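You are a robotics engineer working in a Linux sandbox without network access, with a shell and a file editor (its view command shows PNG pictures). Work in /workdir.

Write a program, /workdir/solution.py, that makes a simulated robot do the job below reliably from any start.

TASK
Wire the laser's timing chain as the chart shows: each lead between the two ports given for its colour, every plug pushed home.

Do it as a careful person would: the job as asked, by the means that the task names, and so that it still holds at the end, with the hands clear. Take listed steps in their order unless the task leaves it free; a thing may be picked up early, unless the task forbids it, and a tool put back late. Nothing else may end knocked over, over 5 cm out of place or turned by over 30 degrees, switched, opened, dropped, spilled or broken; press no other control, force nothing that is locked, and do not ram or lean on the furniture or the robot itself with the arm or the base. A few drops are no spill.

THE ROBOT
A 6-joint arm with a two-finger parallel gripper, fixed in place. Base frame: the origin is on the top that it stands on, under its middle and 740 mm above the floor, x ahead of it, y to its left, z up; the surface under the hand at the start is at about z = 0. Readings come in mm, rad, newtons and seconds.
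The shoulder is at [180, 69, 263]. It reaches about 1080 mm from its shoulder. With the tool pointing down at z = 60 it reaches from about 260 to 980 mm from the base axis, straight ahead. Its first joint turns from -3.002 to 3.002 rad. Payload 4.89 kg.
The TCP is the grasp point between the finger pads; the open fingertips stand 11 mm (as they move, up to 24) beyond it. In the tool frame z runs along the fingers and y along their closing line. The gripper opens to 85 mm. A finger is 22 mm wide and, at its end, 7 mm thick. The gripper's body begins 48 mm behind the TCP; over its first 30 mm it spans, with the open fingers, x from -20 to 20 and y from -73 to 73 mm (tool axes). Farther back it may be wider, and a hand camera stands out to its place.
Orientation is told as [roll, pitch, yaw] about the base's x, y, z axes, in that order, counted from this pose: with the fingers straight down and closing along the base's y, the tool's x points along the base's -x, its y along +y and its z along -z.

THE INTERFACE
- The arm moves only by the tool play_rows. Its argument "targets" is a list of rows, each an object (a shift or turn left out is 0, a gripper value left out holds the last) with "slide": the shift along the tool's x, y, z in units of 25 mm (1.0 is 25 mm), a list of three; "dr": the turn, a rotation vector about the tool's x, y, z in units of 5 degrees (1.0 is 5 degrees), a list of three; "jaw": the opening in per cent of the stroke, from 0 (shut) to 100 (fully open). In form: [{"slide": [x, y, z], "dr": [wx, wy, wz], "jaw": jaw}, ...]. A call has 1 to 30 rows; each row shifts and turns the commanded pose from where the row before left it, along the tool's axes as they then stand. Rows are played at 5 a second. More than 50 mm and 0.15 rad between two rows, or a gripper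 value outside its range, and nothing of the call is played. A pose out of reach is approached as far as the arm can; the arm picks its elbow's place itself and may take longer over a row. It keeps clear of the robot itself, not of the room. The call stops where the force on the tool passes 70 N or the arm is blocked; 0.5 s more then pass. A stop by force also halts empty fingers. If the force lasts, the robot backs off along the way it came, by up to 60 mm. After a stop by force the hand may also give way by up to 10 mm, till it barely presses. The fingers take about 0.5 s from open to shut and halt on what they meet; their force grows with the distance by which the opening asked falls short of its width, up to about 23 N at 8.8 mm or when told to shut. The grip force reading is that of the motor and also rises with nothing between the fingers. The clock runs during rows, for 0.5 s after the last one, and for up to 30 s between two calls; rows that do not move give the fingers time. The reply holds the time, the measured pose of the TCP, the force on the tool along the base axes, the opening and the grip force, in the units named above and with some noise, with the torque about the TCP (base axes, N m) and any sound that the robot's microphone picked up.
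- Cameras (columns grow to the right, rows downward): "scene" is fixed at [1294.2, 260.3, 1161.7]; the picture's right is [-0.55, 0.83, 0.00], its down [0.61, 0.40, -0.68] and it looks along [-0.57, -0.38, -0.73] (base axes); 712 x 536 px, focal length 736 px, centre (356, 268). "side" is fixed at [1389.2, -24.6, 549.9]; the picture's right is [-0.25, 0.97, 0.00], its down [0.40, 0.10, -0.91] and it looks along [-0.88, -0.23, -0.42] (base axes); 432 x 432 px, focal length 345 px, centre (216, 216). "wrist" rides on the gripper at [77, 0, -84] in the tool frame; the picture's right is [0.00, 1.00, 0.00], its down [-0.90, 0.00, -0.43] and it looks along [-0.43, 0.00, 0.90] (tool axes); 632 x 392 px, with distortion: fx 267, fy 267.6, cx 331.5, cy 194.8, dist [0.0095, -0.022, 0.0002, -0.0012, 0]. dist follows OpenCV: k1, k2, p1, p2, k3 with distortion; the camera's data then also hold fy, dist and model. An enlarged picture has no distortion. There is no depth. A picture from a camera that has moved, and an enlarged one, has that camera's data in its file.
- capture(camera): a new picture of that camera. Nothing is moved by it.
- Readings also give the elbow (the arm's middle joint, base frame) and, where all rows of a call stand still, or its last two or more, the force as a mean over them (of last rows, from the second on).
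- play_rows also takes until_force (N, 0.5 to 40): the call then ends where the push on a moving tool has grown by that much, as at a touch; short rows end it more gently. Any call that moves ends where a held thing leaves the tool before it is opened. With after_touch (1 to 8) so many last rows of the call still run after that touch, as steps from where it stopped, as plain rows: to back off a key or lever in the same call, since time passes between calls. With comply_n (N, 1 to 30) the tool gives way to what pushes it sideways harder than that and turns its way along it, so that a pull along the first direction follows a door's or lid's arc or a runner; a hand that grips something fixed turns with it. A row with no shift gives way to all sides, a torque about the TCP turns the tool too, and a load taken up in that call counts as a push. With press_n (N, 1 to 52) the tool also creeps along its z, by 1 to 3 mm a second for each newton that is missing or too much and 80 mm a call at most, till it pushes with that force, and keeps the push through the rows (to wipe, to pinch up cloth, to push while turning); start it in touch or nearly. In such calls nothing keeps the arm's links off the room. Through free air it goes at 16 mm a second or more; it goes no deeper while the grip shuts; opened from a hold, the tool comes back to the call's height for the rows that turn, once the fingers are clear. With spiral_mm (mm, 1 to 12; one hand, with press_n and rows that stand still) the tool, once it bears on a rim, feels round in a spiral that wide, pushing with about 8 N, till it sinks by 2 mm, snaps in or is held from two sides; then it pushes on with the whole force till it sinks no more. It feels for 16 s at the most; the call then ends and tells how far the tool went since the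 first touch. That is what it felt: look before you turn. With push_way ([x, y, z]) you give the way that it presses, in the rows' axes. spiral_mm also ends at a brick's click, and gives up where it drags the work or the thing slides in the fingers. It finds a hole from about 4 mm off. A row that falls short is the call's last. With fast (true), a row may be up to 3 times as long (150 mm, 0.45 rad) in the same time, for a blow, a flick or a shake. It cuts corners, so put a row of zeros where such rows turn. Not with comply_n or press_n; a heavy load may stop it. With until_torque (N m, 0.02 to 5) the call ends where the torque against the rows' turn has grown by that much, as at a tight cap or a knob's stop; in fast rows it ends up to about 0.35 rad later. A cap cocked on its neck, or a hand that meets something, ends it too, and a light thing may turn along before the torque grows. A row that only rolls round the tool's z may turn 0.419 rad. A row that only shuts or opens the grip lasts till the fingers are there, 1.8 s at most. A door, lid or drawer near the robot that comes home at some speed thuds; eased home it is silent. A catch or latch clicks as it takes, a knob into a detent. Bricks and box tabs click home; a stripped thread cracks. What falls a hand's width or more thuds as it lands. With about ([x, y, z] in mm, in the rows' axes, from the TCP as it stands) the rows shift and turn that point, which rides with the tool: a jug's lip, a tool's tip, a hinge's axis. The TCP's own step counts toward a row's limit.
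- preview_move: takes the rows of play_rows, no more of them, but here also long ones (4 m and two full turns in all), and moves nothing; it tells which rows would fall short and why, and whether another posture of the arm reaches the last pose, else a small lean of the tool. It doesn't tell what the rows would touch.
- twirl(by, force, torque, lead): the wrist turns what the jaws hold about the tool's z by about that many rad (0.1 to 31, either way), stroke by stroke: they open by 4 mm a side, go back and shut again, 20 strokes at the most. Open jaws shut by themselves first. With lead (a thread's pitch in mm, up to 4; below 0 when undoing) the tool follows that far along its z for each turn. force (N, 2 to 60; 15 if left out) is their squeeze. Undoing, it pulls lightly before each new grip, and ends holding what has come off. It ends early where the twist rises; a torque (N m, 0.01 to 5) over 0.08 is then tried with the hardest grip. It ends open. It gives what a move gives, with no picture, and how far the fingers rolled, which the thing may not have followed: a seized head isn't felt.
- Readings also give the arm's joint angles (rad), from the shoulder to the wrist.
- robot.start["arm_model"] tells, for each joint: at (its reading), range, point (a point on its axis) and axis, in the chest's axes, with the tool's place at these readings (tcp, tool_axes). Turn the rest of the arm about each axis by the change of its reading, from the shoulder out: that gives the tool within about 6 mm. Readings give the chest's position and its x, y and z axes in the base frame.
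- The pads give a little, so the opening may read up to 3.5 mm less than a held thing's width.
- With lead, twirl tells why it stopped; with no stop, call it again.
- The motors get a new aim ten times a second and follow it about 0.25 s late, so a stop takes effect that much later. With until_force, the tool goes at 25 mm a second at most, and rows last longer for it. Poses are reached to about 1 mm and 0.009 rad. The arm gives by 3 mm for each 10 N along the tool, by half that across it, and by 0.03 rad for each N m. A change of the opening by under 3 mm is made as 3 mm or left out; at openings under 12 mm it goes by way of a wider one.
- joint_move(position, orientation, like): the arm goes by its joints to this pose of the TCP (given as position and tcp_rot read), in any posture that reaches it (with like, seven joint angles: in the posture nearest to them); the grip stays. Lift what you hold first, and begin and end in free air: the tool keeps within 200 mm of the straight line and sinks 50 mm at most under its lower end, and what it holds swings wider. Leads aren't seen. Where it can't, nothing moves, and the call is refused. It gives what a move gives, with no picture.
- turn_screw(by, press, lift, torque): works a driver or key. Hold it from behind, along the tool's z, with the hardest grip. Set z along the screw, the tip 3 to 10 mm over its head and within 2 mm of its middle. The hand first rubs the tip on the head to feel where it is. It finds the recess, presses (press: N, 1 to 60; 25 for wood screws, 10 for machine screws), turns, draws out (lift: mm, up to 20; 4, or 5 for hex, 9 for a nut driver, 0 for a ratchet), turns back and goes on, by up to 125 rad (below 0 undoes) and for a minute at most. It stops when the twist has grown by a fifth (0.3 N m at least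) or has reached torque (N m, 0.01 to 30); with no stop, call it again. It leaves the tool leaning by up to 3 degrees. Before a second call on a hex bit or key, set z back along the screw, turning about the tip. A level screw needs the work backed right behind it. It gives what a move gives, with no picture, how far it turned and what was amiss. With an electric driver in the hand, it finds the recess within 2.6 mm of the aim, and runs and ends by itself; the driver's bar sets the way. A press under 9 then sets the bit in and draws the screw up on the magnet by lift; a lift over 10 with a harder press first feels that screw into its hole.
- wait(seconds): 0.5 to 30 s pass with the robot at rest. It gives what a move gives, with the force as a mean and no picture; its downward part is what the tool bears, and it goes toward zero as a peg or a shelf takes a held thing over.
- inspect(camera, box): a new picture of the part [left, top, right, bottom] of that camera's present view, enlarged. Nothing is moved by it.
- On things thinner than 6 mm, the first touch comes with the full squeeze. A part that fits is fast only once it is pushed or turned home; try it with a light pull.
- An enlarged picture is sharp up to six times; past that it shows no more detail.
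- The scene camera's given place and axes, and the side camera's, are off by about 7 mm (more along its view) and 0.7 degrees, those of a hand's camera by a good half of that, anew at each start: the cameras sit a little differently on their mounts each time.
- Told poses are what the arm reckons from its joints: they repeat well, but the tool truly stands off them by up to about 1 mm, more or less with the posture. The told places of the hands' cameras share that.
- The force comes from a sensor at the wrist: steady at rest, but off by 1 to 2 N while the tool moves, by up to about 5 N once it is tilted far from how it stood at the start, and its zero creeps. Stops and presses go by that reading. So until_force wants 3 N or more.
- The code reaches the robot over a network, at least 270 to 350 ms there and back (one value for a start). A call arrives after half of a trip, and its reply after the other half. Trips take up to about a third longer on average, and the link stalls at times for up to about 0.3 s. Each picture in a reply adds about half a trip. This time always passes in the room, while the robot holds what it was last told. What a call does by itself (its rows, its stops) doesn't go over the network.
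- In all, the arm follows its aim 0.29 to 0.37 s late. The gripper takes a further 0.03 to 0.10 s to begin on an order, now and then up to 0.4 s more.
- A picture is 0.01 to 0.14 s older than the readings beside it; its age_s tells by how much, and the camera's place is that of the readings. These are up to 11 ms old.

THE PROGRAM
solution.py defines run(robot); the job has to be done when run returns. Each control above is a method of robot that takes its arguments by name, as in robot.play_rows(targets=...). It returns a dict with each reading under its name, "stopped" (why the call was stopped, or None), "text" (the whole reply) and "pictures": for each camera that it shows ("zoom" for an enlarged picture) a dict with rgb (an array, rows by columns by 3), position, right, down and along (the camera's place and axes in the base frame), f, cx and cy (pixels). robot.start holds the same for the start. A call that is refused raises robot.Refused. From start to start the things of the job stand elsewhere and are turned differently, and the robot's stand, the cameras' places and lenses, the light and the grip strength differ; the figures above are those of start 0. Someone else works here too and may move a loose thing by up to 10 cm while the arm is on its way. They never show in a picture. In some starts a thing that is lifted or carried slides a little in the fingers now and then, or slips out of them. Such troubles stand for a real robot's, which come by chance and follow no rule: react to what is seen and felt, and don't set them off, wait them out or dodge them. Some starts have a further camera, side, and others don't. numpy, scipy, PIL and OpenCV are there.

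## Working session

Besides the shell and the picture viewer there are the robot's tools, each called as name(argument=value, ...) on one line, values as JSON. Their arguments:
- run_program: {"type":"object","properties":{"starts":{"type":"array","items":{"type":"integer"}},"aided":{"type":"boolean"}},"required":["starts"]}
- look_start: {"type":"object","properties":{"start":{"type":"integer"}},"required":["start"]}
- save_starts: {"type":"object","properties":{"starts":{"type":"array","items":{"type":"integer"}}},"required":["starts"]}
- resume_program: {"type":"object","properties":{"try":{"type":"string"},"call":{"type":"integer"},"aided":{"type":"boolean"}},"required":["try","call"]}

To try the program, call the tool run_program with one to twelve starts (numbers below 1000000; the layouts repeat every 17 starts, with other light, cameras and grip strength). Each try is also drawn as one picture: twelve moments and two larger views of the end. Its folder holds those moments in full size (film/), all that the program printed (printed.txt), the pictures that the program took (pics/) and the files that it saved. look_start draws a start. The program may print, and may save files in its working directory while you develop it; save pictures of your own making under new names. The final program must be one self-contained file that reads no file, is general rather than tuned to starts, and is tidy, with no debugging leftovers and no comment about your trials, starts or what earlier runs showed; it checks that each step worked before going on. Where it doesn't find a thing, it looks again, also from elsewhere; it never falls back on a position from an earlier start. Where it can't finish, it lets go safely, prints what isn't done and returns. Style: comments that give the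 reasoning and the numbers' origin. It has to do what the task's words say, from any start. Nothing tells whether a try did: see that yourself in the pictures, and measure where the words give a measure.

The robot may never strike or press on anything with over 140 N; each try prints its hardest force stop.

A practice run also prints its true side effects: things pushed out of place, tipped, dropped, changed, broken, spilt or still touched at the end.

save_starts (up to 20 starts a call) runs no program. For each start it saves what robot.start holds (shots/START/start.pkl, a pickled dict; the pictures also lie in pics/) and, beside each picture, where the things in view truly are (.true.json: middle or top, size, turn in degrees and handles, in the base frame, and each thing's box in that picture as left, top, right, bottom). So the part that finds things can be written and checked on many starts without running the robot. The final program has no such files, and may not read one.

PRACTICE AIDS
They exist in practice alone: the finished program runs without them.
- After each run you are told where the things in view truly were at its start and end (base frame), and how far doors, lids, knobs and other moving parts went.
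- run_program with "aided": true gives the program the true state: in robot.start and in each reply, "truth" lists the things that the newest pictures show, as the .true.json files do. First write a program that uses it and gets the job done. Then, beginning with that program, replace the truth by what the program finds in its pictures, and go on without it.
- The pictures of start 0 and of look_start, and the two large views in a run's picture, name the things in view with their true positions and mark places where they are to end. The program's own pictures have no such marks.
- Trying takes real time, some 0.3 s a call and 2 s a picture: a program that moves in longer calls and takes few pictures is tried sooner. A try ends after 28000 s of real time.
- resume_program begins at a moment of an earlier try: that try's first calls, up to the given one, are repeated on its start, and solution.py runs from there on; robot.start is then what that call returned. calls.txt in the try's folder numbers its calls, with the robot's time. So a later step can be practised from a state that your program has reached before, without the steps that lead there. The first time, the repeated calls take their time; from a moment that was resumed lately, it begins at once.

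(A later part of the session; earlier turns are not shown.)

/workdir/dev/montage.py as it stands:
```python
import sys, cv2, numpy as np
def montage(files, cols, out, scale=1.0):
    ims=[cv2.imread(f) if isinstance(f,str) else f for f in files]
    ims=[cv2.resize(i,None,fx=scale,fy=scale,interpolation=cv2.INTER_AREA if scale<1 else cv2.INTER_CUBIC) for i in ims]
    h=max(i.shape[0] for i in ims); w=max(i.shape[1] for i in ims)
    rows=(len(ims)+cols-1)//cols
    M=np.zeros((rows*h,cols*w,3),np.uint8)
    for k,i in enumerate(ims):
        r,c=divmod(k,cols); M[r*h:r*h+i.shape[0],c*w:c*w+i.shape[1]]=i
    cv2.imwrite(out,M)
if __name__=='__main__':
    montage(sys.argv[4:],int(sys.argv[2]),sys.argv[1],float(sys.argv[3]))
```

```bash
cd /workdir; cat dev/parts/30_ports.py dev/parts/40_arm.py
```

```text
# ---------------------------------------------------------------------------------- instruments and ports

# The row of instruments as coarse patches of colour: (u's, n's, z's, RGB) in the frame of the delay generator.
ROW_PATCHES = [
    (range(190, 330, 45), [-40, -100], [128], (90, 90, 95)),      # laser driver: top, front
    (range(190, 330, 45), [10], [60], (38, 40, 45)),
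    (range(-105, 106, 35), [-15, -50], [104], (215, 215, 205)),   # delay generator: top, front
    (range(-105, 106, 35), [0], [25, 60], (165, 165, 152)),
    (range(-255, -150, 25), [-15, -50], [104], (120, 155, 130)),  # gate unit: top, front
    (range(-255, -150, 25), [0], [25, 60], (70, 100, 82)),
    (range(-480, -300, 35), [-15, -50], [144], (150, 160, 178)),  # oscilloscope: top, front, screen
    (range(-480, -300, 35), [0], [25], (135, 142, 155)),
    (range(-410, -300, 35), [0], [104], (30, 33, 38)),
    (range(-450, 130, 50), [40, 150], [0], (110, 115, 120)),      # the bench before them
]


def tones(rgb):
    """Lightness, greenness and warmth in logarithms: exposure and colour cast only add constants to them."""
    red, green, blue = np.moveaxis(np.log(np.asarray(rgb, np.float32) + 8), -1, 0)
    return np.stack([(red + green + blue) / 3, green - (red + blue) / 2, red - blue], -1)


def guess_row(view):
    """The row's frame, to a few cm, from a fixed camera's picture, and how well it matches (1 at best)."""
    points = np.concatenate([grid(u, n, z) for u, n, z, _ in ROW_PATCHES]).astype(float)
    wanted = tones([rgb for u, n, z, rgb in ROW_PATCHES for _ in grid(u, n, z)])
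    wanted = unit((wanted - wanted.mean(0)).T).T
    image = tones(blur(view.rgb, 1.5))

    def match(frames):
        x, y, cos, sin = frames[:, :1], frames[:, 1:2], np.cos(frames[:, 2:]), np.sin(frames[:, 2:])
        u, n, z = points.T
        seen = sample(image, view.project(np.stack([x + cos * u - sin * n, y + sin * u + cos * n, 0 * x + z], -1)))
        seen -= seen.mean(1, keepdims=True)
        return ((seen * wanted).sum(1) / (np.linalg.norm(seen, axis=1) + 1e-3)).mean(1)

    # Try the gate unit's green top at each of the greenest places within the arm's reach, in every turn.
    places = grid(np.arange(-700, 1100, 20.0), np.arange(-1100, 1100, 20.0), [INSTRUMENTS["gate unit"][2]])
    pixels = view.project(places)
    green = np.where(view.shows(pixels), sample(blur(image[..., 1], 6.0), pixels), -1)
    places = places[np.argsort(-green)[:300]]
    tried = [np.column_stack([places[:, :2] - Frame(0, 0, turn).to_base([-205, -30, 0])[:2], np.full(300, turn)])
             for turn in np.radians(np.arange(-180, 180, 5))]
    best = np.concatenate(tried)[np.concatenate([match(frames) for frames in tried]).argmax()]
    near = best + grid(np.arange(-30, 31, 5), np.arange(-30, 31, 5), np.radians(np.arange(-6, 7, 1.5)))
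    score = match(near)
    return Frame(*near[np.argsort(-score)[:20]].mean(0)), score.max()


def find_rings(view, frame, u_range, z_range):
    """Pixels of what looks like a port on this part of a panel's plane, the best first, with their scores."""
    step = 0.5
    us, zs = np.arange(u_range[0] - 7, u_range[1] + 7.1, step), np.arange(z_range[0] - 7, z_range[1] + 7.1, step)
    pixels = view.project(frame.to_base(grid(us, [0.0], zs))).reshape(len(us), len(zs), 2)
    light = sample(np.log(blur(view.rgb.mean(2), 0.7) + 10), pixels)
    radius = np.hypot(*np.mgrid[-14:15, -14:15]) * step
    inside = (radius <= 6.6).astype(np.float32)  # what lies outside the ring differs from panel to panel
    wanted = blur(radius > HOLE_RADIUS, 1.5)
    wanted = (wanted - (wanted * inside).sum() / inside.sum()) * inside
    mean, square = (cv2.filter2D(v, -1, inside / inside.sum()) for v in (light, light * light))
    # The constant keeps faint mottling from scoring like a hole.
    spread = np.sqrt(np.maximum(square - mean * mean, 0) + 0.05 ** 2)
    score = cv2.filter2D(light, -1, wanted / np.linalg.norm(wanted)) / (spread * math.sqrt(inside.sum()))
    score[~view.shows(pixels, 2)] = 0
    score, pixels = score[14:-14, 14:-14], pixels[14:-14, 14:-14]
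    return [(pixels[i, j], score[i, j]) for i, j in peaks(score, 0.7, 8)]


def centre_ring(view, frame, pixel):
    """The exact pixel of a port's middle, from the edges of its hole and ring; None if they don't fit."""
    ray, normal = view.ray(pixel), frame.axes[1]
    middle = view.place - ray * frame.to_local(view.place)[1] / (ray @ normal)
    light = np.log(blur(view.rgb.mean(2), max(0.6, 0.15 * view.scale(middle))) + 10)
    angles = np.linspace(0, math.tau, 48, endpoint=False)
    spokes = np.outer(np.cos(angles), frame.axes[0]) + np.outer(np.sin(angles), UP)
    for reach in (1.5, 0.8):
        offsets = np.linspace(-reach, reach, 41)
        rows, misses = [], []
        for index, (radius, sign) in enumerate([(HOLE_RADIUS, 1), (RING_RADIUS, -1)]):
            profile = sample(light, view.project(middle + spokes[:, None] * (radius + offsets)[:, None]))
            slope = sign * np.gradient(profile, offsets, axis=1)
            best = slope.argmax(1)
            clear = (best > 0) & (best < 40) & (slope.max(1) > 0.08)
            # Unknowns: the middle's shift, and each edge's radius, which blur changes a little.
            rows.append(np.column_stack([np.cos(angles), np.sin(angles), np.tile(np.eye(2)[index], (48, 1))])[clear])
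            misses.append(offsets[best][clear])
        rows, misses = np.concatenate(rows), np.concatenate(misses)
        if len(rows) < 36:
            return None
        fit = least_squares(lambda x: np.append(rows @ x - misses, x[2:]), np.zeros(4), loss="cauchy", f_scale=0.15)
        middle = middle + fit.x[0] * frame.axes[0] + fit.x[1] * UP
    return view.project(middle) if (np.abs(fit.fun[:-2]) < 0.3).sum() >= 36 else None


class Bench:
    """The instruments: where their ports are, and what room they leave to the arm."""

    def __init__(self, row):
        self.frames = {name: row.shifted(spec[0]) for name, spec in INSTRUMENTS.items()}
        self.owner = {port: name for name, spec in INSTRUMENTS.items() for port in spec[3]}
        self.port_height = PORT_HEIGHT

    @property
    def row(self):
        return self.frames["delay generator"]

    def panel(self, port):
        return self.frames[self.owner[port]]

    def port(self, port):
        return self.panel(port).to_base([INSTRUMENTS[self.owner[port]][3][port], 0.0, self.port_height])

    def see_port(self, view, port, within):
        """The pixel of that port, sought so many mm around where it should be, or None."""
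        panel = self.panel(port)
        u, _, z = panel.to_local(self.port(port))
        for pixel, _ in find_rings(view, panel, (u - within, u + within), (z - within, z + within))[:2]:
            pixel = centre_ring(view, panel, pixel)
            if pixel is not None:
                return pixel
        return None

    def fit_row(self, view):
        """Shift and turn the row so that its pattern of ports lies on the rings in a wide picture."""
        rings = find_rings(view, self.row, (-520, 200), (-20, 100))[:60]
        if len(rings) < 5:
            return False
        spots = view.at_height(np.array([pixel for pixel, _ in rings]), PORT_HEIGHT)
        us = np.array([middle + u for name, (middle, _, _, ports, _) in INSTRUMENTS.items()
                       for u in ports.values() if name != "laser driver"])
        best, best_score = None, 4.0  # five ports at least: fewer could be shifted along the row by a port
        for (a, b), (ua, ub) in itertools.product(itertools.permutations(spots, 2), itertools.combinations(us, 2)):
            if not 80 < ua - ub < 280 or abs(math.dist(a, b) / (ua - ub) - 1) > 0.04:
                continue
            turn = math.atan2(a[1] - b[1], a[0] - b[0])
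            frame = Frame(*((a + b) / 2 - level(turn) * (ua + ub) / 2)[:2], turn)
            if abs(wrap(turn - self.row.turn)) > deg(15) or math.hypot(frame.x - self.row.x, frame.y - self.row.y) > 110:
                continue
            miss = np.linalg.norm(frame.to_base(grid(us, [0], [PORT_HEIGHT]))[:, None] - spots, axis=2).min(1)
            score = np.maximum(1 - (miss / 8) ** 2, 0).sum()
            if score > best_score:
                best, best_score = frame, score
        if best is not None:
            self.frames = Bench(best).frames
        return best is not None

    def fit_instrument(self, view, name):
        """Place an instrument, which may stand out of line, by its pattern of ports in a wide picture."""
        frame, us = self.frames[name], list(INSTRUMENTS[name][3].values())
        rings = find_rings(view, frame, (-170, 170), (-50, 100))[:30]
        spots = np.array([view.at_height(pixel, self.port_height) for pixel, _ in rings])
        scores = np.array([score for _, score in rings])
        best, best_score = None, 0.7 * (len(us) - 0.5)  # all of its ports have to be there
        for a, b in itertools.permutations(spots, 2):
            turn = math.atan2(a[1] - b[1], a[0] - b[0])
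            found = Frame(*((a + b) / 2 - level(turn) * (us[0] + us[-1]) / 2)[:2], turn)
            u, n, _ = frame.to_local([found.x, found.y, 0])
            if abs(math.dist(a, b) / (us[0] - us[-1]) - 1) > 0.05 or abs(wrap(turn - frame.turn)) > deg(35) \
                    or abs(u) > 110 or abs(n) > 110:
                continue
            miss = np.linalg.norm(found.to_base(grid(us, [0], [self.port_height]))[:, None] - spots, axis=2)
            # Among equally good patterns, take the one nearest to the instrument's place in the row.
            score = (scores * (miss < 4)).max(1).sum() - math.hypot(u, n) / 1000
            if score > best_score:
                best, best_score = found, score
        if best is not None:
            self.frames[name] = best
        return best is not None

    def adjust(self, sightings):
        """Fit the instruments' frames and the hand camera's error to (view, port, pixel) sightings.

        Returns that error and each sighting's miss in mm.
        """
        views = list({id(view): view for view, _, _ in sightings}.values())
        # Each instrument is counted from the row's frame, so one that isn't seen yet moves with the row.
        others = [name for name in self.frames if self.frames[name] is not self.row]
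        start = np.concatenate([np.zeros(6), [PORT_HEIGHT, self.row.x, self.row.y, self.row.turn]] + [
            [*self.row.to_local([f.x, f.y, 0])[:2], f.turn - self.row.turn] for f in map(self.frames.get, others)])
        # The camera's error is told as about 0.4 degrees and 4 mm, and more along its view.
        spread = np.concatenate([[deg(0.4)] * 3, [4.0, 4.0, 10.0], [0.5, 20.0, 20.0, deg(5)]] + [[15.0, 15.0, deg(5)]] * 3)

        def misses(x):
            for view in views:
                view.correct(x[:6])
            self.port_height, row = x[6], Frame(*x[7:10])
            self.frames["delay generator"] = row
            for name, (u, n, turn) in zip(others, x[10:].reshape(-1, 3)):
                self.frames[name] = Frame(*row.to_base([u, n, 0])[:2], row.turn + turn)
            ports = {port: self.port(port) for port in self.owner}
            return np.array([(view.project(ports[port]) - pixel) / view.scale(ports[port])
                             for view, port, pixel in sightings])

        fit = least_squares(lambda x: np.append(misses(x).ravel() / 0.3, (x - start) / spread), start,
                            x_scale=spread, loss="soft_l1", f_scale=2.0)
        return fit.x[:6], np.linalg.norm(misses(fit.x), axis=1)

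    def distance(self, points):
        """Each point's distance from the instruments, their knobs and the chart (below 0 inside)."""
        def from_box(local, middle, half):
            beyond = np.abs(local - middle) - half
            return np.linalg.norm(np.maximum(beyond, 0), axis=-1) + np.minimum(beyond.max(-1), 0)

        # The chart's lower edge is 85 mm behind the panels and 165 mm up; it leans back by over 30 degrees.
        _, n, z = np.moveaxis(self.row.to_local(points), -1, 0)
        least = np.maximum(n + 80, (n + 80) * math.cos(deg(30)) + (z - 165) * math.sin(deg(30)))
        for name, (_, width, height, _, knobs) in INSTRUMENTS.items():
            local = self.frames[name].to_local(points)
            least = np.minimum(least, from_box(local, [0, -INSTRUMENT_DEPTH / 2, 0],
                                               [width / 2, INSTRUMENT_DEPTH / 2, height]))
            for u, z in knobs:
                least = np.minimum(least, from_box(local, [u, 0, z], [KNOB_RADIUS, KNOB_LENGTH, KNOB_RADIUS]))
        return least


# ------------------------------------------------------------------------------------------------ the arm

TOOL_DOWN = np.diag([-1.0, 1.0, -1.0])


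@dataclass(frozen=True)
class Pose:
    """A pose of the TCP. The camera is at the hand's back, and `heading` is the level way to its front.

    `tilt` swings the fingers forward from straight down; `roll` then turns the hand about the heading.
    """
    place: np.ndarray
    heading: float
    tilt: float = 0.0
    roll: float = 0.0

    @staticmethod
    def of(place, axes):
        heading, roll, pitch = Rotation.from_matrix(axes @ TOOL_DOWN).as_euler("ZXY")
        return Pose(np.array(place, float), heading, -pitch, roll)

    @property
    def axes(self):
        """The tool's axes as columns."""
        return Rotation.from_euler("ZXY", [self.heading, self.roll, -self.tilt]).as_matrix() @ TOOL_DOWN

    def to_base(self, tool_points):
        return self.place + np.asarray(tool_points) @ self.axes.T

    def to_tool(self, points):
        return (np.asarray(points) - self.place) @ self.axes

    def moved(self, shift):
        return replace(self, place=self.place + shift)

    def putting(self, tool_point, at):
        """The same attitude, placed so that this point of the tool comes to lie there."""
        return replace(self, place=at - self.axes @ tool_point)

    def toward(self, other, share):
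        return Pose(*(a + (b - a) * share for a, b in zip(vars(self).values(), vars(other).values())))


def box_points(xs, ys, zs):
    """Points about 6 mm apart on the surface of a box."""
    points = grid(*(np.linspace(a, b, 2 + int(abs(b - a) / 6)) for a, b in (xs, ys, zs)))
    return points[((points == points.min(0)) | (points == points.max(0))).any(1)]


def hand_points(opening):
    """The hand's outline in the tool frame, for openings up to 40 mm, measured on pictures from its sides."""
    y = opening / 2
    finger = np.concatenate([
        box_points((-11, 11), (y, y + 6.5), (-13, FINGER_END)),  # pad
        box_points((-7, 7), (y + 6.5, y + 13), (-13, 17)),       # its back
        box_points((-15, 15), (y, y + 18), (-38, -13)),          # lower knuckle
        box_points((-20, 20), (0, y + 14), (-88, -38)),          # inner link
        box_points((-14, 14), (y + 18, y + 35), (-45, -19)),     # outer link, in two steps
        box_points((-14, 14), (y + 18, 62 + y / 3), (-80, -42)),
    ])
    angle, z = grid(np.linspace(0, math.tau, 32), np.linspace(-200, -100, 11)).T
    return np.concatenate([finger, finger * [1, -1, 1],
                           np.column_stack([40 * np.cos(angle), 40 * np.sin(angle), z]),  # body
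                           box_points((-53.5, -32), (-18, 18), (-123, -83)),              # box at the front
                           box_points((64, 98), (-15, 15), (-118, -82))])                 # camera


class Arm:
    """Moves the arm by poses, and takes the hand camera's pictures."""

    def __init__(self, robot):
        self.robot = robot
        self.reading = robot.start
        model = robot.start["arm_model"]
        points, axes = np.array(model["point"]), np.array(model["axis"])
        wrist = points[5] + axes[5] * ((points[6] - points[5]) @ axes[5])  # where the last two axes cross
        self.pivot = points[0] * [1, 1, 0]
        self.tool_length = math.dist(wrist, model["tcp"])
        self.side_offset = (wrist - points[0]) @ axes[1]
        self.twist_limit = model["range"][6][1] - deg(2)
        self.wide = View(robot.start["pictures"]["wrist"])
        self.camera_place = self.now.to_tool(self.wide.told_place)
        self.camera_axes = self.wide.told_axes @ self.now.axes
        self.camera_error = np.zeros(6)
        self.aim = self.unwound(self.now)  # rows go on from the commanded pose, not from the one reached
        self.jaw = robot.start["grip_width"]
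        self.bench = None

    @property
    def now(self):
        return Pose.of(self.reading["position"],
                       Rotation.from_euler("xyz", self.reading["tcp_rot"]).as_matrix() @ TOOL_DOWN)

    @property
    def force(self):
        return np.array(self.reading.get("mean force", self.reading["ft_force"]), float)

    @property
    def width(self):
        return self.reading["grip_width"]

    def _wrist(self, pose):
        """For the elbow-up posture: the wrist's middle, the first joint's angle and the two axes before the last."""
        along = pose.axes[:, 2]
        middle = pose.place - along * self.tool_length
        x, y, _ = middle - self.pivot
        swing = math.atan2(y, x) - math.asin(min(self.side_offset / max(math.hypot(x, y), 1.0), 1.0))
        side = level(swing + math.pi / 2)
        return middle, swing, side, unit(np.cross(side, along))

    def twist(self, pose):
        """The last joint's angle in this pose."""
        _, _, _, inward = self._wrist(pose)
        axes = pose.axes
        zero = np.cross(axes[:, 2], inward)
        return math.atan2(np.cross(zero, axes[:, 1]) @ axes[:, 2], zero @ axes[:, 1])

    def unwound(self, pose):
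        """The pose with its heading counted so that going evenly between such poses keeps the last joint in range."""
        heading = self._wrist(pose)[1] - self.twist(pose)
        return replace(pose, heading=heading + wrap(pose.heading - heading))

    def clearance(self, pose, hand):
        """How far the hand (these points of it) and the wrist's housings stay from the instruments and chart."""
        middle, _, side, inward = self._wrist(pose)
        # The housings as balls of 55 mm radius: the middle one is 100 mm long, the next reaches 140 mm aside.
        balls = [middle + inward * a - side * b for a, b in ((0, 0), (50, 0), (100, 0), (100, 70), (100, 140))]
        return min(self.bench.distance(pose.to_base(hand)).min(), self.bench.distance(np.array(balls)).min() - 55)

    @staticmethod
    def _steps(start, way, step, turn):
        """The poses along the way, at most so far and so much turned from one another."""
        steps = []
        for a, b in zip([start] + way, way):
            angle = math.hypot(b.heading - a.heading, b.tilt - a.tilt) + abs(b.roll - a.roll)
            count = max(1, math.ceil(math.dist(a.place, b.place) / step), math.ceil(angle / turn))
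            steps += [a.toward(b, (i + 1) / count) for i in range(count)]
        return steps

    @staticmethod
    def _rows(start, steps):
        return [{"slide": (a.to_tool(b.place) / 25).tolist(),
                 "dr": (Rotation.from_matrix(a.axes.T @ b.axes).as_rotvec() / deg(5)).tolist()}
                for a, b in zip([start] + steps, steps)]

    def reaches(self, way):
        """Whether the arm can follow this way from where it is without meeting itself or a joint's end."""
        way = [self.unwound(pose) for pose in way]
        if any(abs(self.twist(pose)) > self.twist_limit for pose in way):
            return False
        for coarse in (1, 1.5, 2.5, 5):  # a preview takes 30 rows at most
            steps = self._steps(self.aim, way, 40 * coarse, 0.2 * coarse)
            if len(steps) <= 30:
                break
        try:
            return "would fall short" not in self.robot.preview_move(targets=self._rows(self.aim, steps))
        except self.robot.Refused:
            return False

    def move(self, way, step=45.0, turn=0.14, jaw=None, **options):
        """Go through these poses, `step` mm a row; True if nothing stopped the arm."""
        steps = self._steps(self.aim, [self.unwound(pose) for pose in way], step, turn)
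        self.jaw = self.jaw if jaw is None else jaw
        while steps:
            part, steps = steps[:30], steps[30:]
            rows = self._rows(self.aim, part)
            if jaw is not None:
                rows[0]["jaw"] = 100 * jaw / STROKE
            self.reading = self.robot.play_rows(targets=rows, **options)
            now = self.unwound(self.now)
            if self.reading["stopped"] and "until_force" in options:
                # The commanded pose now lies on the way, as far along as the tool got.
                passed = self._steps(self.aim, part, 0.2, 0.02)
                self.aim = min([self.aim] + passed, key=lambda pose: math.dist(pose.place, now.place))
                return False
            # Rows that fall short by little aren't reported; the arm itself gives by up to 0.3 mm for each newton.
            if self.reading["stopped"] or "short" in self.reading["text"] \
                    or math.dist(now.place, part[-1].place) > 2.5 + 0.3 * np.linalg.norm(self.force):
                self.aim = now
                return False
            self.aim = part[-1]
        return True

    def grip(self, opening):
        self.jaw = opening
        self.reading = self.robot.play_rows(targets=[{"jaw": 100 * opening / STROKE}])

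    def route(self, goal, margin=12.0):
        """A way to the goal that keeps clear of the instruments and that the arm can follow, or None."""
        goal, hand = self.unwound(goal), hand_points(min(self.jaw, 40.0))
        if abs(self.twist(goal)) > self.twist_limit:
            return None
        margin = min(margin, self.clearance(self.aim, hand) - 1, self.clearance(goal, hand) - 1)
        # If the straight way won't do, go by the open middle of the bench, lower or higher.
        half = self.aim.toward(goal, 0.5)
        u, n, z = self.bench.row.to_local(half.place)
        detours = [[self.unwound(replace(half, place=self.bench.row.to_base([max(u, least_u), max(n, least_n), z + up])))]
                   for least_u, least_n, up in ((-500, 130, 0), (-150, 130, 30), (-50, 200, 60), (50, 250, 150))]
        for way in [[]] + detours:
            way = way + [goal]
            if all(self.clearance(pose, hand) >= margin for pose in self._steps(self.aim, way, 20.0, 0.15)) \
                    and self.reaches(way):
                return way
        return None

    def travel(self, goals, least_clearance=15.0, **how):
        """Go to the first of these poses that is clear and in reach; True if the arm got there."""
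        hand = hand_points(min(self.jaw, 40.0))
        for goal in goals:
            way = self.route(goal) if self.clearance(goal, hand) >= least_clearance else None
            if way:
                return self.move(way, **how)
        return False

    def viewpoint(self, target, heading, elevation, distance, drop=0.0):
        """The pose that looks at the target along this heading, so steeply down and from so far.

        The target then lies by `drop` off the picture's middle, away from the fingers.
        """
        steepness = math.atan2(self.camera_axes[2, 2], -self.camera_axes[2, 0])
        sight = level(heading) * math.cos(elevation) - UP * math.sin(elevation)
        return Pose(target, heading, steepness - elevation + drop).putting(self.camera_place, target - sight * distance)

    def look(self, points=None):
        """A picture of the hand camera, enlarged to these points if any are given, with the TCP's pose as `pose`."""
        box = None
        if points is not None:
            now = self.now
            self.wide.told_axes, self.wide.told_place = self.camera_axes @ now.axes.T, now.to_base(self.camera_place)
            self.wide.correct(self.camera_error)
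            pixels, size = self.wide.project(np.reshape(points, (-1, 3))), np.array(self.wide.rgb.shape[1::-1])
            pixels = np.clip(pixels, 0, size)
            # Keep the picture's own proportions; enlarging more than six times shows nothing more.
            half = size * min(max((np.ptp(pixels, axis=0) / size).max(), 1 / 6), 1) / 2
            middle = np.clip((pixels.min(0) + pixels.max(0)) / 2, half, size - half)
            if half[0] < 0.4 * size[0]:
                box = [round(v) for v in (*(middle - half), *(middle + half))]
        if box:
            picture = self.robot.inspect(camera="wrist", box=box)["pictures"]["zoom"]
        else:
            picture = self.robot.capture(camera="wrist")["pictures"]["wrist"]
        view = View(picture, self.camera_error)
        axes = view.told_axes.T @ self.camera_axes
        view.pose = Pose.of(view.told_place - axes @ self.camera_place, axes)
        return view
```

```bash
cd /workdir; cat dev/parts/50_plugs.py dev/parts/60_survey.py dev/exp_close.py dev/harness.py
```

```text
# -------------------------------------------------------------------------------------------------- plugs

# The leads' hues against the grey bench, as angles in the plane of `chroma`. They scatter by 5 degrees.
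HUES = {"red": deg(2), "orange": deg(29), "yellow": deg(56), "green": deg(135), "blue": deg(-141)}


def chroma(rgb):
    """Colour without lightness, as complex numbers. It is made of logarithms, so a cast only adds a constant."""
    red, green, blue = np.moveaxis(np.log(np.asarray(rgb, np.float32) + 12), -1, 0)
    return red - (green + blue) / 2 + 0.866j * (green - blue)


def ink(rgb, colour, cast):
    """How strongly each pixel has a lead's colour: about 0.5 to 1 on it. For white it is the lightness."""
    tint = chroma(rgb) - cast
    if colour == "white":
        return (np.log(rgb.mean(-1) + 12) - 1.5 * np.maximum(np.abs(tint) - 0.12, 0)).astype(np.float32)
    tint = tint * np.exp(-1j * HUES[colour])
    tolerance = deg(30 if colour in ("green", "blue") else 14)  # red, orange and yellow are 27 degrees apart
    return (np.abs(tint) * np.exp(-(np.angle(tint) / tolerance) ** 4)).astype(np.float32)


@dataclass
class Plug:
    colour: str
    tip: np.ndarray
    axis: np.ndarray  # from the cable toward the tip
    score: float = 0.0

    def at(self, back):
        """The point of its axis so far behind the tip."""
        return self.tip - np.multiply.outer(back, self.axis)

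    @property
    def middle(self):
        return self.at((COLLAR_END + BARREL_END) / 2)

    @property
    def heading(self):
        return math.atan2(self.axis[1], self.axis[0])

    @property
    def pitch(self):
        return math.asin(self.axis[2])


def find_plugs(view, bench, cast, colours):
    """The plugs of these colours that lie on the bench in a picture from above, to about 2 mm."""
    height, width = view.rgb.shape[:2]
    spots = view.at_height(grid(np.linspace(0, width, 9), np.linspace(0, height, 9)), PLUG_RADIUS)
    spots = bench.row.to_local(spots[np.linalg.norm(spots - view.place, axis=1) < 2.2 * view.place[2]])
    us, ns = (np.arange(low, high, 1.5) for low, high in zip(spots.min(0)[:2], spots.max(0)[:2]))
    places = bench.row.to_base(grid(us, ns, [PLUG_RADIUS])).reshape(len(us), len(ns), 3)
    pixels = view.project(places)
    rgb = sample(blur(view.rgb, max(0.5, 0.5 * view.scale(places.mean((0, 1))))), pixels)
    # A plug from above, as points (behind the barrel's middle, aside) that have its colour or haven't.
    along = np.linspace(-10, 10, 7)
    parts = [grid(along, [-4.5]), grid(along, [4.5]), grid(np.linspace(14, 35, 8), [-1, 1]),  # barrel, boot, cable
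             grid(along, [-9.5, 9.5]), grid([18, 22, 26], [-6.5, 6.5]),                       # beside them
             grid([-33, -36, -39], [-1, 1]), grid([-15, -18], [-5, 5])]                       # before the pin, collar
    shape, ends = np.concatenate(parts), np.cumsum([len(part) for part in parts])[:-1]
    found = []
    for colour in colours:
        image = ink(rgb, colour, cast)
        if colour == "white":
            ground = cv2.medianBlur(rgb.mean(2).astype(np.uint8), 25)
            image = np.maximum(image - np.log(ground + np.float32(12)), 0)
        image[~view.shows(pixels, 2)] = 0
        strength = cv2.dilate(blur(image, 1.3), np.ones((9, 9), np.uint8))
        image = np.minimum(image / np.maximum(strength, 0.2 if colour == "white" else 0.4), 1)
        # A barrel is the only part of a lead that is wide enough to stay strong under this blur.
        for cell in peaks(blur(image, 2.7), 0.6, 5)[:12]:
            if bench.distance(places[tuple(cell)]) < 3:
                continue
            best = np.array([*cell, 0.0])
            for trials in (grid(np.arange(-6, 7, 1.5), np.arange(-6, 7, 1.5), np.radians(np.arange(0, 360, 12))),
                           grid(np.arange(-1.5, 1.6, 0.5), np.arange(-1.5, 1.6, 0.5), np.radians(np.arange(-9, 10, 3)))):
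                row, column, turn = (best + trials).T[..., None]
                back, aside = shape.T / 1.5
                cells = np.stack([column - back * np.sin(turn) + aside * np.cos(turn),
                                  row - back * np.cos(turn) - aside * np.sin(turn)], -1)
                left, right, boot, *bare = (values.mean(1) for values in np.split(sample(image, cells), ends, axis=1))
                score = 0.375 * (left + right) + 0.25 * boot - np.dot([0.4, 0.3, 0.15, 0.2], bare)
                best = best + trials[score.argmax()]
            axis = level(bench.row.turn + best[2])
            middle = bench.row.to_base([us[0] + 1.5 * best[0], ns[0] + 1.5 * best[1], PLUG_RADIUS])
            plug = Plug(colour, middle + axis * (COLLAR_END + BARREL_END) / 2, axis, float(score.max()))
            if plug.score > 0.55 and view.shows(view.project(plug.at([0, BOOT_END])), 4).all():
                found.append(plug)
    return distinct(found)


def distinct(plugs):
    """The best of each group of findings that are too near together to be different plugs."""
    kept = []
    for plug in sorted(plugs, key=lambda plug: -plug.score):
        if all(math.dist(plug.middle[:2], other.middle[:2]) > 11 for other in kept):
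            kept.append(plug)
    return kept


def plug_edges():
    """A plug's edges as rows (part, behind the tip, radius, angle round from the camera's side, way, in ink).

    The colour, or else the lightness, falls off across an edge: way 0 is sideways, 1 toward the tip, -1 back.
    """
    sides, arc = [-math.pi / 2, math.pi / 2], np.radians(np.linspace(-60, 60, 13))
    boot = grid(np.linspace(44, 51, 6), sides)
    return np.concatenate([
        grid([0], np.linspace(19, 39, 11), [PLUG_RADIUS], [-math.pi / 2], [0], [1]),   # the barrel's sides
        grid([1], np.linspace(19, 39, 11), [PLUG_RADIUS], [math.pi / 2], [0], [1]),
        grid([2], [COLLAR_END], [PLUG_RADIUS], arc, [1], [1]),                         # its border with the collar
        [(3, back, np.interp(back, [BARREL_END, BOOT_END], BOOT_RADII), side, 0, 1) for back, side in boot],
        grid([4], [BARREL_END - 0.2], [PLUG_RADIUS - 0.2], arc, [-1], [0]),            # its shaded rear face
        grid([5], [BARREL_END], [BOOT_RADII[0]], arc[::2], [1], [0]),
        grid([6], [BOOT_END], [BOOT_RADII[1]], arc[::2], [-1], [0]),                   # the boot's shaded end
    ])


PLUG_EDGES = plug_edges()


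def edge_pixels(plug, view, outward=0.0):
    """Where the view shows the plug's edges, or points so far across them."""
    _, back, radius, angle, way, _ = PLUG_EDGES.T
    middle = plug.at(back)
    toward = view.place - middle
    toward -= np.outer(toward @ plug.axis, plug.axis)
    distance = np.linalg.norm(toward, axis=1)
    angle = np.where(way == 0, np.sign(angle) * np.arccos(radius / distance), angle)  # where the ray grazes
    spoke = unit(toward) * np.cos(angle)[:, None] + np.cross(plug.axis, unit(toward)) * np.sin(angle)[:, None]
    across = np.where(way[:, None] == 0, spoke, np.outer(way, plug.axis))
    return view.project(middle + spoke * radius[:, None] + across * outward)


def fit_plug(guess, views, cast, spread, reaches=(4.0, 2.0, 1.0)):
    """Fit a plug to its edges in enlarged pictures; its score is the share of each part's edges that are met.

    `spread` tells how far the guess may be out: along, aside and up (mm), in heading and in pitch.
    """
    aside = unit(np.cross(UP, guess.axis))
    axes = np.array([guess.axis, aside, np.cross(guess.axis, aside)])

    def placed(x):
        axis = unit(np.array([1.0, x[3], x[4]]) @ axes)
        return Plug(guess.colour, guess.middle + x[:3] @ axes + axis * (COLLAR_END + BARREL_END) / 2, axis)

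    images = []
    for view in views:
        rgb = blur(view.rgb, max(0.7, 0.15 * view.scale(guess.middle)))
        images.append((ink(rgb, guess.colour, cast), np.log(rgb.mean(2) + 12)))
    part, in_ink = PLUG_EDGES[:, 0], PLUG_EDGES[:, 5:] > 0
    x = np.zeros(5)
    for reach in reaches:
        plug, marks = placed(x), []
        for view, (inked, light) in zip(views, images):
            pixels, scale = edge_pixels(plug, view), view.scale(plug.middle)
            normals = unit(edge_pixels(plug, view, 0.1) - pixels)
            offsets = np.linspace(-reach, reach, 61)
            line = pixels[:, None] + normals[:, None] * offsets[:, None] * scale
            fall = -np.gradient(np.where(in_ink, sample(inked, line), sample(light, line)), offsets, axis=1)
            best = fall.argmax(1)
            clear = (best > 0) & (best < 60) & (fall.max(1) > 0.12) & view.shows(pixels, 3)
            marks.append((view, line[np.arange(len(line)), best], normals / scale, clear))

        def misses(x):
            plug = placed(x)
            return np.array([np.where(clear, ((edge_pixels(plug, view) - found) * normals).sum(1), 9.0)
                             for view, found, normals, clear in marks])

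        # The edges count by Cauchy's weights, so that a cable across the plug doesn't drag the fit.
        soft = 0.2 * reach
        fit = least_squares(lambda x: np.append(np.sign(m := misses(x)) * np.sqrt(np.log1p((m / soft) ** 2)), x / spread),
                            x, x_scale=spread)
        x = fit.x
    met = np.abs(misses(x)) < 0.5
    return replace(placed(x), score=np.array([met[:, part == index].mean() for index in np.unique(part)]))


# ------------------------------------------------------------------------------------------------ the job

class Unfinished(Exception):
    """The job can't be carried on."""


def around(point, radius):
    return point + grid(*[[-radius, radius]] * 3)


def survey(arm):
    """Find the instruments and their ports, and calibrate the hand camera on them."""
    robot = arm.robot
    guesses = [guess_row(View(picture)) for name, picture in robot.start["pictures"].items() if name != "wrist"]
    for row, _ in sorted(guesses, key=lambda guess: -guess[1]):
        bench = arm.bench = Bench(row)
        # Stay far off at first: this guess may be 50 mm out.
        for u, elevation in ((-80, 38), (-20, 46), (-140, 42)):
            target = row.to_base([u, 0, PORT_HEIGHT])
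            if arm.travel([arm.viewpoint(target, row.inward - deg(aside), deg(elevation), 330) for aside in (0, 15, 30)],
                          least_clearance=70, jaw=STROKE) \
                    and bench.fit_row(arm.look(row.to_base(grid([u - 220, u + 220], [0], [0, 80])))):
                break
        else:
            continue
        break
    else:
        raise Unfinished("the instruments were not found")

    for name in ("oscilloscope", "gate unit", "laser driver"):
        frame = bench.frames[name]
        target = frame.to_base([0, 10, PORT_HEIGHT])
        for aside, elevation, distance in ((0, 45, 280), (-25, 42, 290), (-45, 38, 310), (-15, 55, 330), (15, 50, 300)):
            if arm.travel([arm.viewpoint(target, frame.inward + deg(aside), deg(elevation), distance)], least_clearance=60) \
                    and bench.fit_instrument(arm.look(frame.to_base(grid([-120, 120], [-30, 60], [PORT_HEIGHT]))), name):
                break
        else:
            raise Unfinished(f"the {name}'s ports were not found")

    # Views from different sides and heights tell the camera's error apart from the ports' places.
    # (ports, turn from straight on, elevation, distance)
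    stations = [(("LAMP", "Q-SWITCH"), -25, 35, 220), (("LAMP", "Q-SWITCH"), 35, 35, 220),
                (("A", "B", "C", "D", "E"), 35, 38, 250), (("A", "B", "C", "D", "E"), 0, 60, 250),
                (("A", "B", "C", "D", "E"), -40, 30, 240), (("D", "E", "GATE", "MONITOR"), 0, 38, 210),
                (("GATE", "MONITOR"), -40, 32, 200), (("CH 1", "CH 2", "TRIG"), -50, 28, 270),
                (("CH 1", "CH 2", "TRIG"), -10, 50, 240)]
    sightings = []

    def sight(ports, aside, elevation, distance):
        places = np.array([bench.port(port) for port in ports])
        goals = [arm.viewpoint(places.mean(0), bench.panel(ports[0]).inward + deg(aside - more), deg(elevation + up),
                               distance + back, deg(drop))
                 for more, up, back, drop in ((0, 0, 0, 0), (15, 5, 20, 0), (25, 10, 30, -10), (35, 10, 60, -15))]
        if arm.travel(goals, least_clearance=25):
            view = arm.look([around(place, 20) for place in places])
            pixels = {port: bench.see_port(view, port, 15) for port in ports}
            sightings.extend((view, port, pixel) for port, pixel in pixels.items() if pixel is not None)

    for count, station in enumerate(stations):
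        sight(*station)
        if count > 2 and sightings:
            arm.camera_error, _ = bench.adjust(sightings)
    for aside, elevation in ((-20, 45), (10, 42), (-35, 40), (None, None)):
        arm.camera_error, misses = bench.adjust(sightings)
        good = [port for (_, port, _), miss in zip(sightings, misses) if miss < 1.5]
        unsure = [ports for _, _, _, ports, _ in INSTRUMENTS.values() if sum(good.count(port) > 1 for port in ports) < 2]
        if not unsure:
            return bench
        if aside is None:
            raise Unfinished(f"the ports {[port for ports in unsure for port in ports]} were not seen well")
        for ports in unsure:
            sight(tuple(ports), aside, elevation, 240)


def run(robot):
    import pickle
    arm=Arm(robot)
    bench=survey(arm)
    row=bench.row
    views=[]
    for u,n in [(-130,130),(70,130),(70,300),(-130,300)]:
        t=row.to_base([u,n,6.5])
        ok=arm.travel([arm.viewpoint(t,row.inward-deg(a),deg(e),d,deg(16)) for a,e,d in [(0,85,320),(30,85,320),(60,85,330),(0,90,350)]])
        views.append(View(robot.inspect(camera='wrist',box=[150,0,512,225])['pictures']['zoom'],arm.camera_error))
    tints=np.concatenate([chroma(v.rgb[::4,::4]).ravel() for v in views]); cast=np.median(tints.real)+1j*np.median(tints.imag)
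    D=distinct([p for v in views for p in find_plugs(v,bench,cast,CHART)])
    print(' '.join(c[0]+str([int(100*p.score) for p in D if p.colour==c][:4]).replace(' ','') for c in CHART))
    arm.grip(24)
    out=[]
    for c in CHART:
        for p in [p for p in D if p.colour==c][:2]:
            vs=[]
            for ys in ((55,-55,35,-35),(0,20,-20,40,-40)):
                if arm.travel([Pose(np.zeros(3),p.heading,deg(20)).putting(np.array([8,y,75.]),p.at(32)) for y in ys],least_clearance=8):
                    vs.append(arm.look([around(p.at(5),14),around(p.at(50),14)]))
            print(len(vs),end='')
            out.append((vars(p),[vars(v)|{'pose':vars(v.pose),'rgb':cv2.imencode('.png',v.rgb)[1]} for v in vs]))
    pickle.dump((cast,out),open('close.pkl','wb'))

# ===================== development harness (not part of the final program) =====================
import pickle as _pickle, time as _time
np.set_printoptions(precision=2, suppress=True, linewidth=200)
class _Recorder:
    def __init__(self, robot):
        self._r = robot; self.Refused = robot.Refused; self.start = robot.start; self.calls = 0
        self._f = open('log.pkl', 'wb'); self._put('start', {}, robot.start)
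    def _put(self, name, kw, rep):
        if isinstance(rep, dict):
            rep = dict(rep)
            rep['pictures'] = {k: dict(v, rgb=cv2.imencode('.webp', v['rgb'], [cv2.IMWRITE_WEBP_QUALITY, 97])[1]) for k, v in rep.get('pictures', {}).items()}
        _pickle.dump((name, kw, rep), self._f); self._f.flush()
    def __getattr__(self, name):
        def call(**kw):
            try: rep = getattr(self._r, name)(**kw)
            except self.Refused as e:
                self._put(name, kw, str(e)); print('REFUSED', name, e); raise
            self.calls += 1
            self._put(name, kw, rep)
            return rep
        return call
_real_run = run
def run(robot):
    t = _time.time(); c = _time.process_time()
    try: _real_run(_Recorder(robot))
    finally: print('real %.0f s, cpu %.0f s' % (_time.time() - t, _time.process_time() - c))
```

```bash
cd /workdir; cat dev/exp_touch.py; cat dev/logs.py; cat dev/t11.py; cat dev/closeups.py; ls runs/015_start0 runs/004_start0 runs/004_start0/pics | head -80
```

```text
def run(robot):
    arm=Arm(robot)
    bench=survey(arm)
    arm.grip(0)
    for name,u in (('oscilloscope',90),('gate unit',0)):
      f=bench.frames[name]
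      def P(u,n,z,tilt=25): return Pose(np.zeros(3),f.inward,deg(tilt),deg(-5)).putting(np.array([-11,0,24.]),f.to_base([u,n,z]))
      ok=arm.travel([P(u,40,40)]); print(name,ok)
      if not ok: continue
      for F in (4,30,40,4):
        arm.move([P(u,6,40)])
        ok=arm.move([P(u,-20,40)],step=2,until_force=F)
        print(F,'n',f.to_local(arm.now.to_base([-11,0,24.])).round(1),arm.force,ok,(arm.reading['stopped'] or '')[:280])
      arm.move([P(u,60,60)])
import pickle, cv2, numpy as np, sys
def read(d,pics=True):
    out=[]
    with open(f'/workdir/runs/{d}/log.pkl','rb') as f:
        while True:
            try: n,kw,rep=pickle.load(f)
            except Exception: break
            if pics and isinstance(rep,dict):
                for p in rep['pictures'].values(): p['rgb']=cv2.imdecode(p['rgb'],1)
            out.append((n,kw,rep))
    return out
if __name__=='__main__':
    L=read(sys.argv[1],False); a=int(sys.argv[2]); b=int(sys.argv[3]) if len(sys.argv)>3 else len(L)
    for i,(n,kw,rep) in list(enumerate(L))[a:b]:
        if isinstance(rep,str): print(i,n,'REFUSED',rep); continue
        if n=='preview_move': print(i,'preview',len(kw['targets']),rep['text'][:260]); continue
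        if 'position' in rep: print(i,n,len(kw.get('targets',[])),{k:v for k,v in kw.items() if k!='targets'},'t',rep['clock'],rep['position'],rep['tcp_rot'],'F',rep['ft_force'],'w',rep['grip_width'],(rep['stopped'] or '')[:60],{k:v for k,v in rep.items() if k not in ('position','tcp_rot','ft_force','ft_torque','grip_width','gripper_force','clock','joint angles','elbow','chest position','chest axes','text','pictures','stopped','truth','mean force','arm_model') and 'joints allow' not in k})
        else: print(i,n,kw)
import sys; sys.path.insert(0,'/workdir/dev')
from closeups import *
from montage import montage
import time
np.set_printoptions(precision=2,suppress=True,linewidth=200)
A=load(); ims=[]; R=[]
def draw(p,v):
    im=v.rgb[...,::-1].copy()
    for q in edge_pixels(p,v): cv2.circle(im,q.round().astype(int),1,(255,0,255),-1)
    return im[:,170:470]
t=time.time()
for d,cast,p,vs in A:
    q=fit_plug(p,vs,cast,np.array([4,3,2,deg(6),deg(4)]))
    if q.score[:3].min()<.8 or abs(q.middle[2]-6.5)>1.2 or abs(q.pitch)>deg(2): 
        print(d,p.colour,len(vs),(q.middle-p.middle),'dh %.1f pitch %.1f'%(math.degrees(wrap(q.heading-p.heading)),math.degrees(q.pitch)),q.score); ims+=[draw(q,v) for v in vs]
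    R.append((d,*(q.middle-p.middle),math.degrees(wrap(q.heading-p.heading)),math.degrees(q.pitch),*q.score))
print((time.time()-t)/len(A))
for d in sorted({r[0] for r in R}):
    M=np.array([r[1:] for r in R if r[0]==d]); print(d,np.median(M,0),M.std(0)[:5])
if ims: montage(ims[:18],6,'/workdir/dev/m1.png')
import sys; sys.path.insert(0,'/workdir/dev')
from sol import *
import pickle, glob
def load():
    out=[]
    for d in sorted(glob.glob('/workdir/runs/015_*')):
        cast,items=pickle.load(open(d+'/close.pkl','rb'))
        for p,vs in items:
            views=[]
            for v in vs:
                w=View.__new__(View); w.__dict__.update(v); w.rgb=cv2.imdecode(v['rgb'],1); w.pose=Pose(**v['pose']); views.append(w)
            if views: out.append((d[-7:],cast,Plug(**p),views))
    return out
runs/004_start0:
a0.pkl
a0s.pkl
a1.pkl
a2.pkl
a3.pkl
a3s.pkl
a3z.pkl
a4.pkl
a4z.pkl
a5s.pkl
a5z.pkl
a6s.pkl
a6z.pkl
a7.pkl
a7s.pkl
calls.txt
film
film.png
pics
printed.txt
solution.py

runs/004_start0/pics:
000_scene.json
000_scene.png
000_side.json
000_side.png
000_wrist.json
000_wrist.png
003_wrist.json
003_wrist.png
004_zoom.json
004_zoom.png
006_wrist.json
006_wrist.png
012_wrist.json
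012_wrist.png
014_wrist.json
014_wrist.png
015_zoom.json
015_zoom.png
017_zoom.json
017_zoom.png
019_wrist.json
019_wrist.png
020_zoom.json
020_zoom.png
023_zoom.json
023_zoom.png
024_zoom.json
024_zoom.png
039_zoom.json
039_zoom.png
040_zoom.json
040_zoom.png
044_wrist.json
044_wrist.png
045_scene.json
045_scene.png

runs/015_start0:
calls.txt
close.pkl
film
film.png
log.pkl
pics
printed.txt
solution.py
```

View /workdir/start0/pics/000_scene.png

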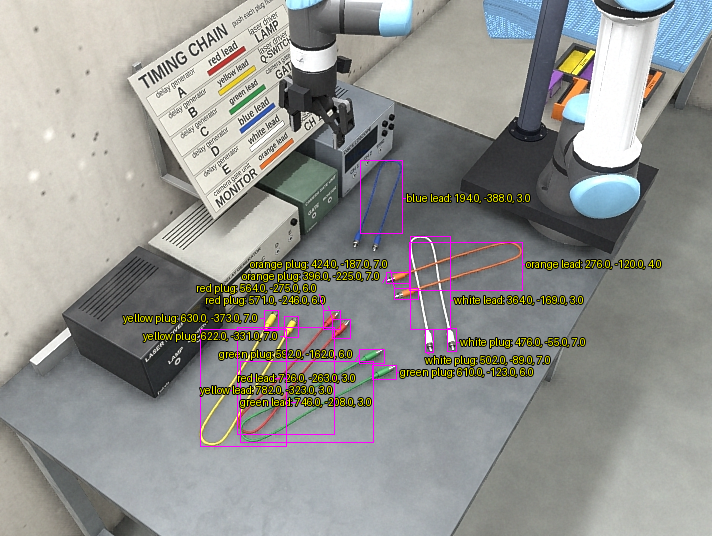

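```bash
cd /workdir; cat runs/004_start0/printed.txt | head -40; python3 dev/montage.py dev/m1.png 3 0.75 runs/004_start0/pics/0{23,24,39,40}_zoom.png runs/004_start0/pics/044_wrist.png runs/004_start0/pics/020_zoom.png
```

```text
go t=5.8 [ 573.8 -274.6   66.7] err [-0.12  0.66 -0.04] [-0.1   0.1   0.14] F [1.0, 1.1, -0.2] w 23.5 q [-0.621, 0.712, 0.0, 1.592, 1.937, 1.813, 2.59] pics []
go t=8.0 [ 574.4 -275.8   36.6] err [ 0.48 -0.54 -0.14] [ 0.1  -0.08 -0.13] F [1.2, 0.3, 0.6] w 23.5 q [-0.625, 0.763, 0.0, 1.597, 1.993, 1.808, 2.59] pics []
STOP stopped in row 6: the force on the tool changed by as much as was asked; the commanded pose now lies on the row's line, as far along as the tool got
go t=10.4 [ 574.  -275.5   26.4] err [ 0.08 -0.24  7.66] [ 0.15 -0.2  -0.15] F [0.8, 0.4, 1.2] w 23.5 q [-0.625, 0.778, 0.0, 1.6, 2.011, 1.806, 2.588] pics []
clock: 10.4
position: [574.0, -275.5, 26.4]
tcp_rot: [-0.003, -0.433, 3.114]
ft_force: [0.8, 0.4, 1.2]
ft_torque: [-0.02, 0.11, 0.06]
grip_width: 23.5
gripper_force: 0.1
joint angles: [-0.625, 0.778, 0.0, 1.6, 2.011, 1.806, 2.588]
elbow: [305.9, -169.0, 566.0]
joints allow a turn about the tool's z of: [0.349, -5.585]
chest position: [-0.1, -0.2, 263.0]
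chest axes: [[1.0, 0.0, 0.0], [0.0, 1.0, 0.0], [0.0, 0.0, 1.0]]
stopped in row 6: the force on the tool changed by as much as was asked; the commanded pose now lies on the row's line, as far along as the tool got
wait clock: 11.8
position: [574.0, -275.6, 26.4]
tcp_rot: [-0.005, -0.433, 3.116]
ft_force: [0.5, 0.2, 0.6]
mean force: [0.66, 0.41, 0.76]
ft_torque: [0.03, 0.07, 0.05]
grip_width: 23.5
gripper_force: 0.0
joint angles: [-0.625, 0.778, 0.0, 1.6, 2.012, 1.806, 2.588]
elbow: [305.9, -169.0, 566.0]
chest position: [-0.1, -0.2, 263.0]
chest axes: [[1.0, 0.0, 0.0], [0.0, 1.0, 0.0], [0.0, 0.0, 1.0]]
go t=12.9 [ 574.1 -275.5   27.5] err [ 0.18 -0.24  0.26] [-0.05  0.21 -0.17] F [0.5, 0.1, 0.2] w 23.5 q [-0.623, 0.78, 0.0, 1.597, 2.004, 1.812, 2.594] pics []
clock: 14.3
position: [574.1, -275.4, 27.4]
tcp_rot: [0.002, -0.44, 3.12]
ft_force: [1.3, 0.1, 0.5]
mean force: [1.09, 0.21, 0.27]
ft_torque: [0.0, 0.17, 0.03]
grip_width: 12.9
gripper_force: 23.0
joint angles: [-0.621, 0.78, 0.0, 1.597, 2.007, 1.815, 2.587]
elbow: [307.1, -167.9, 565.0]
```

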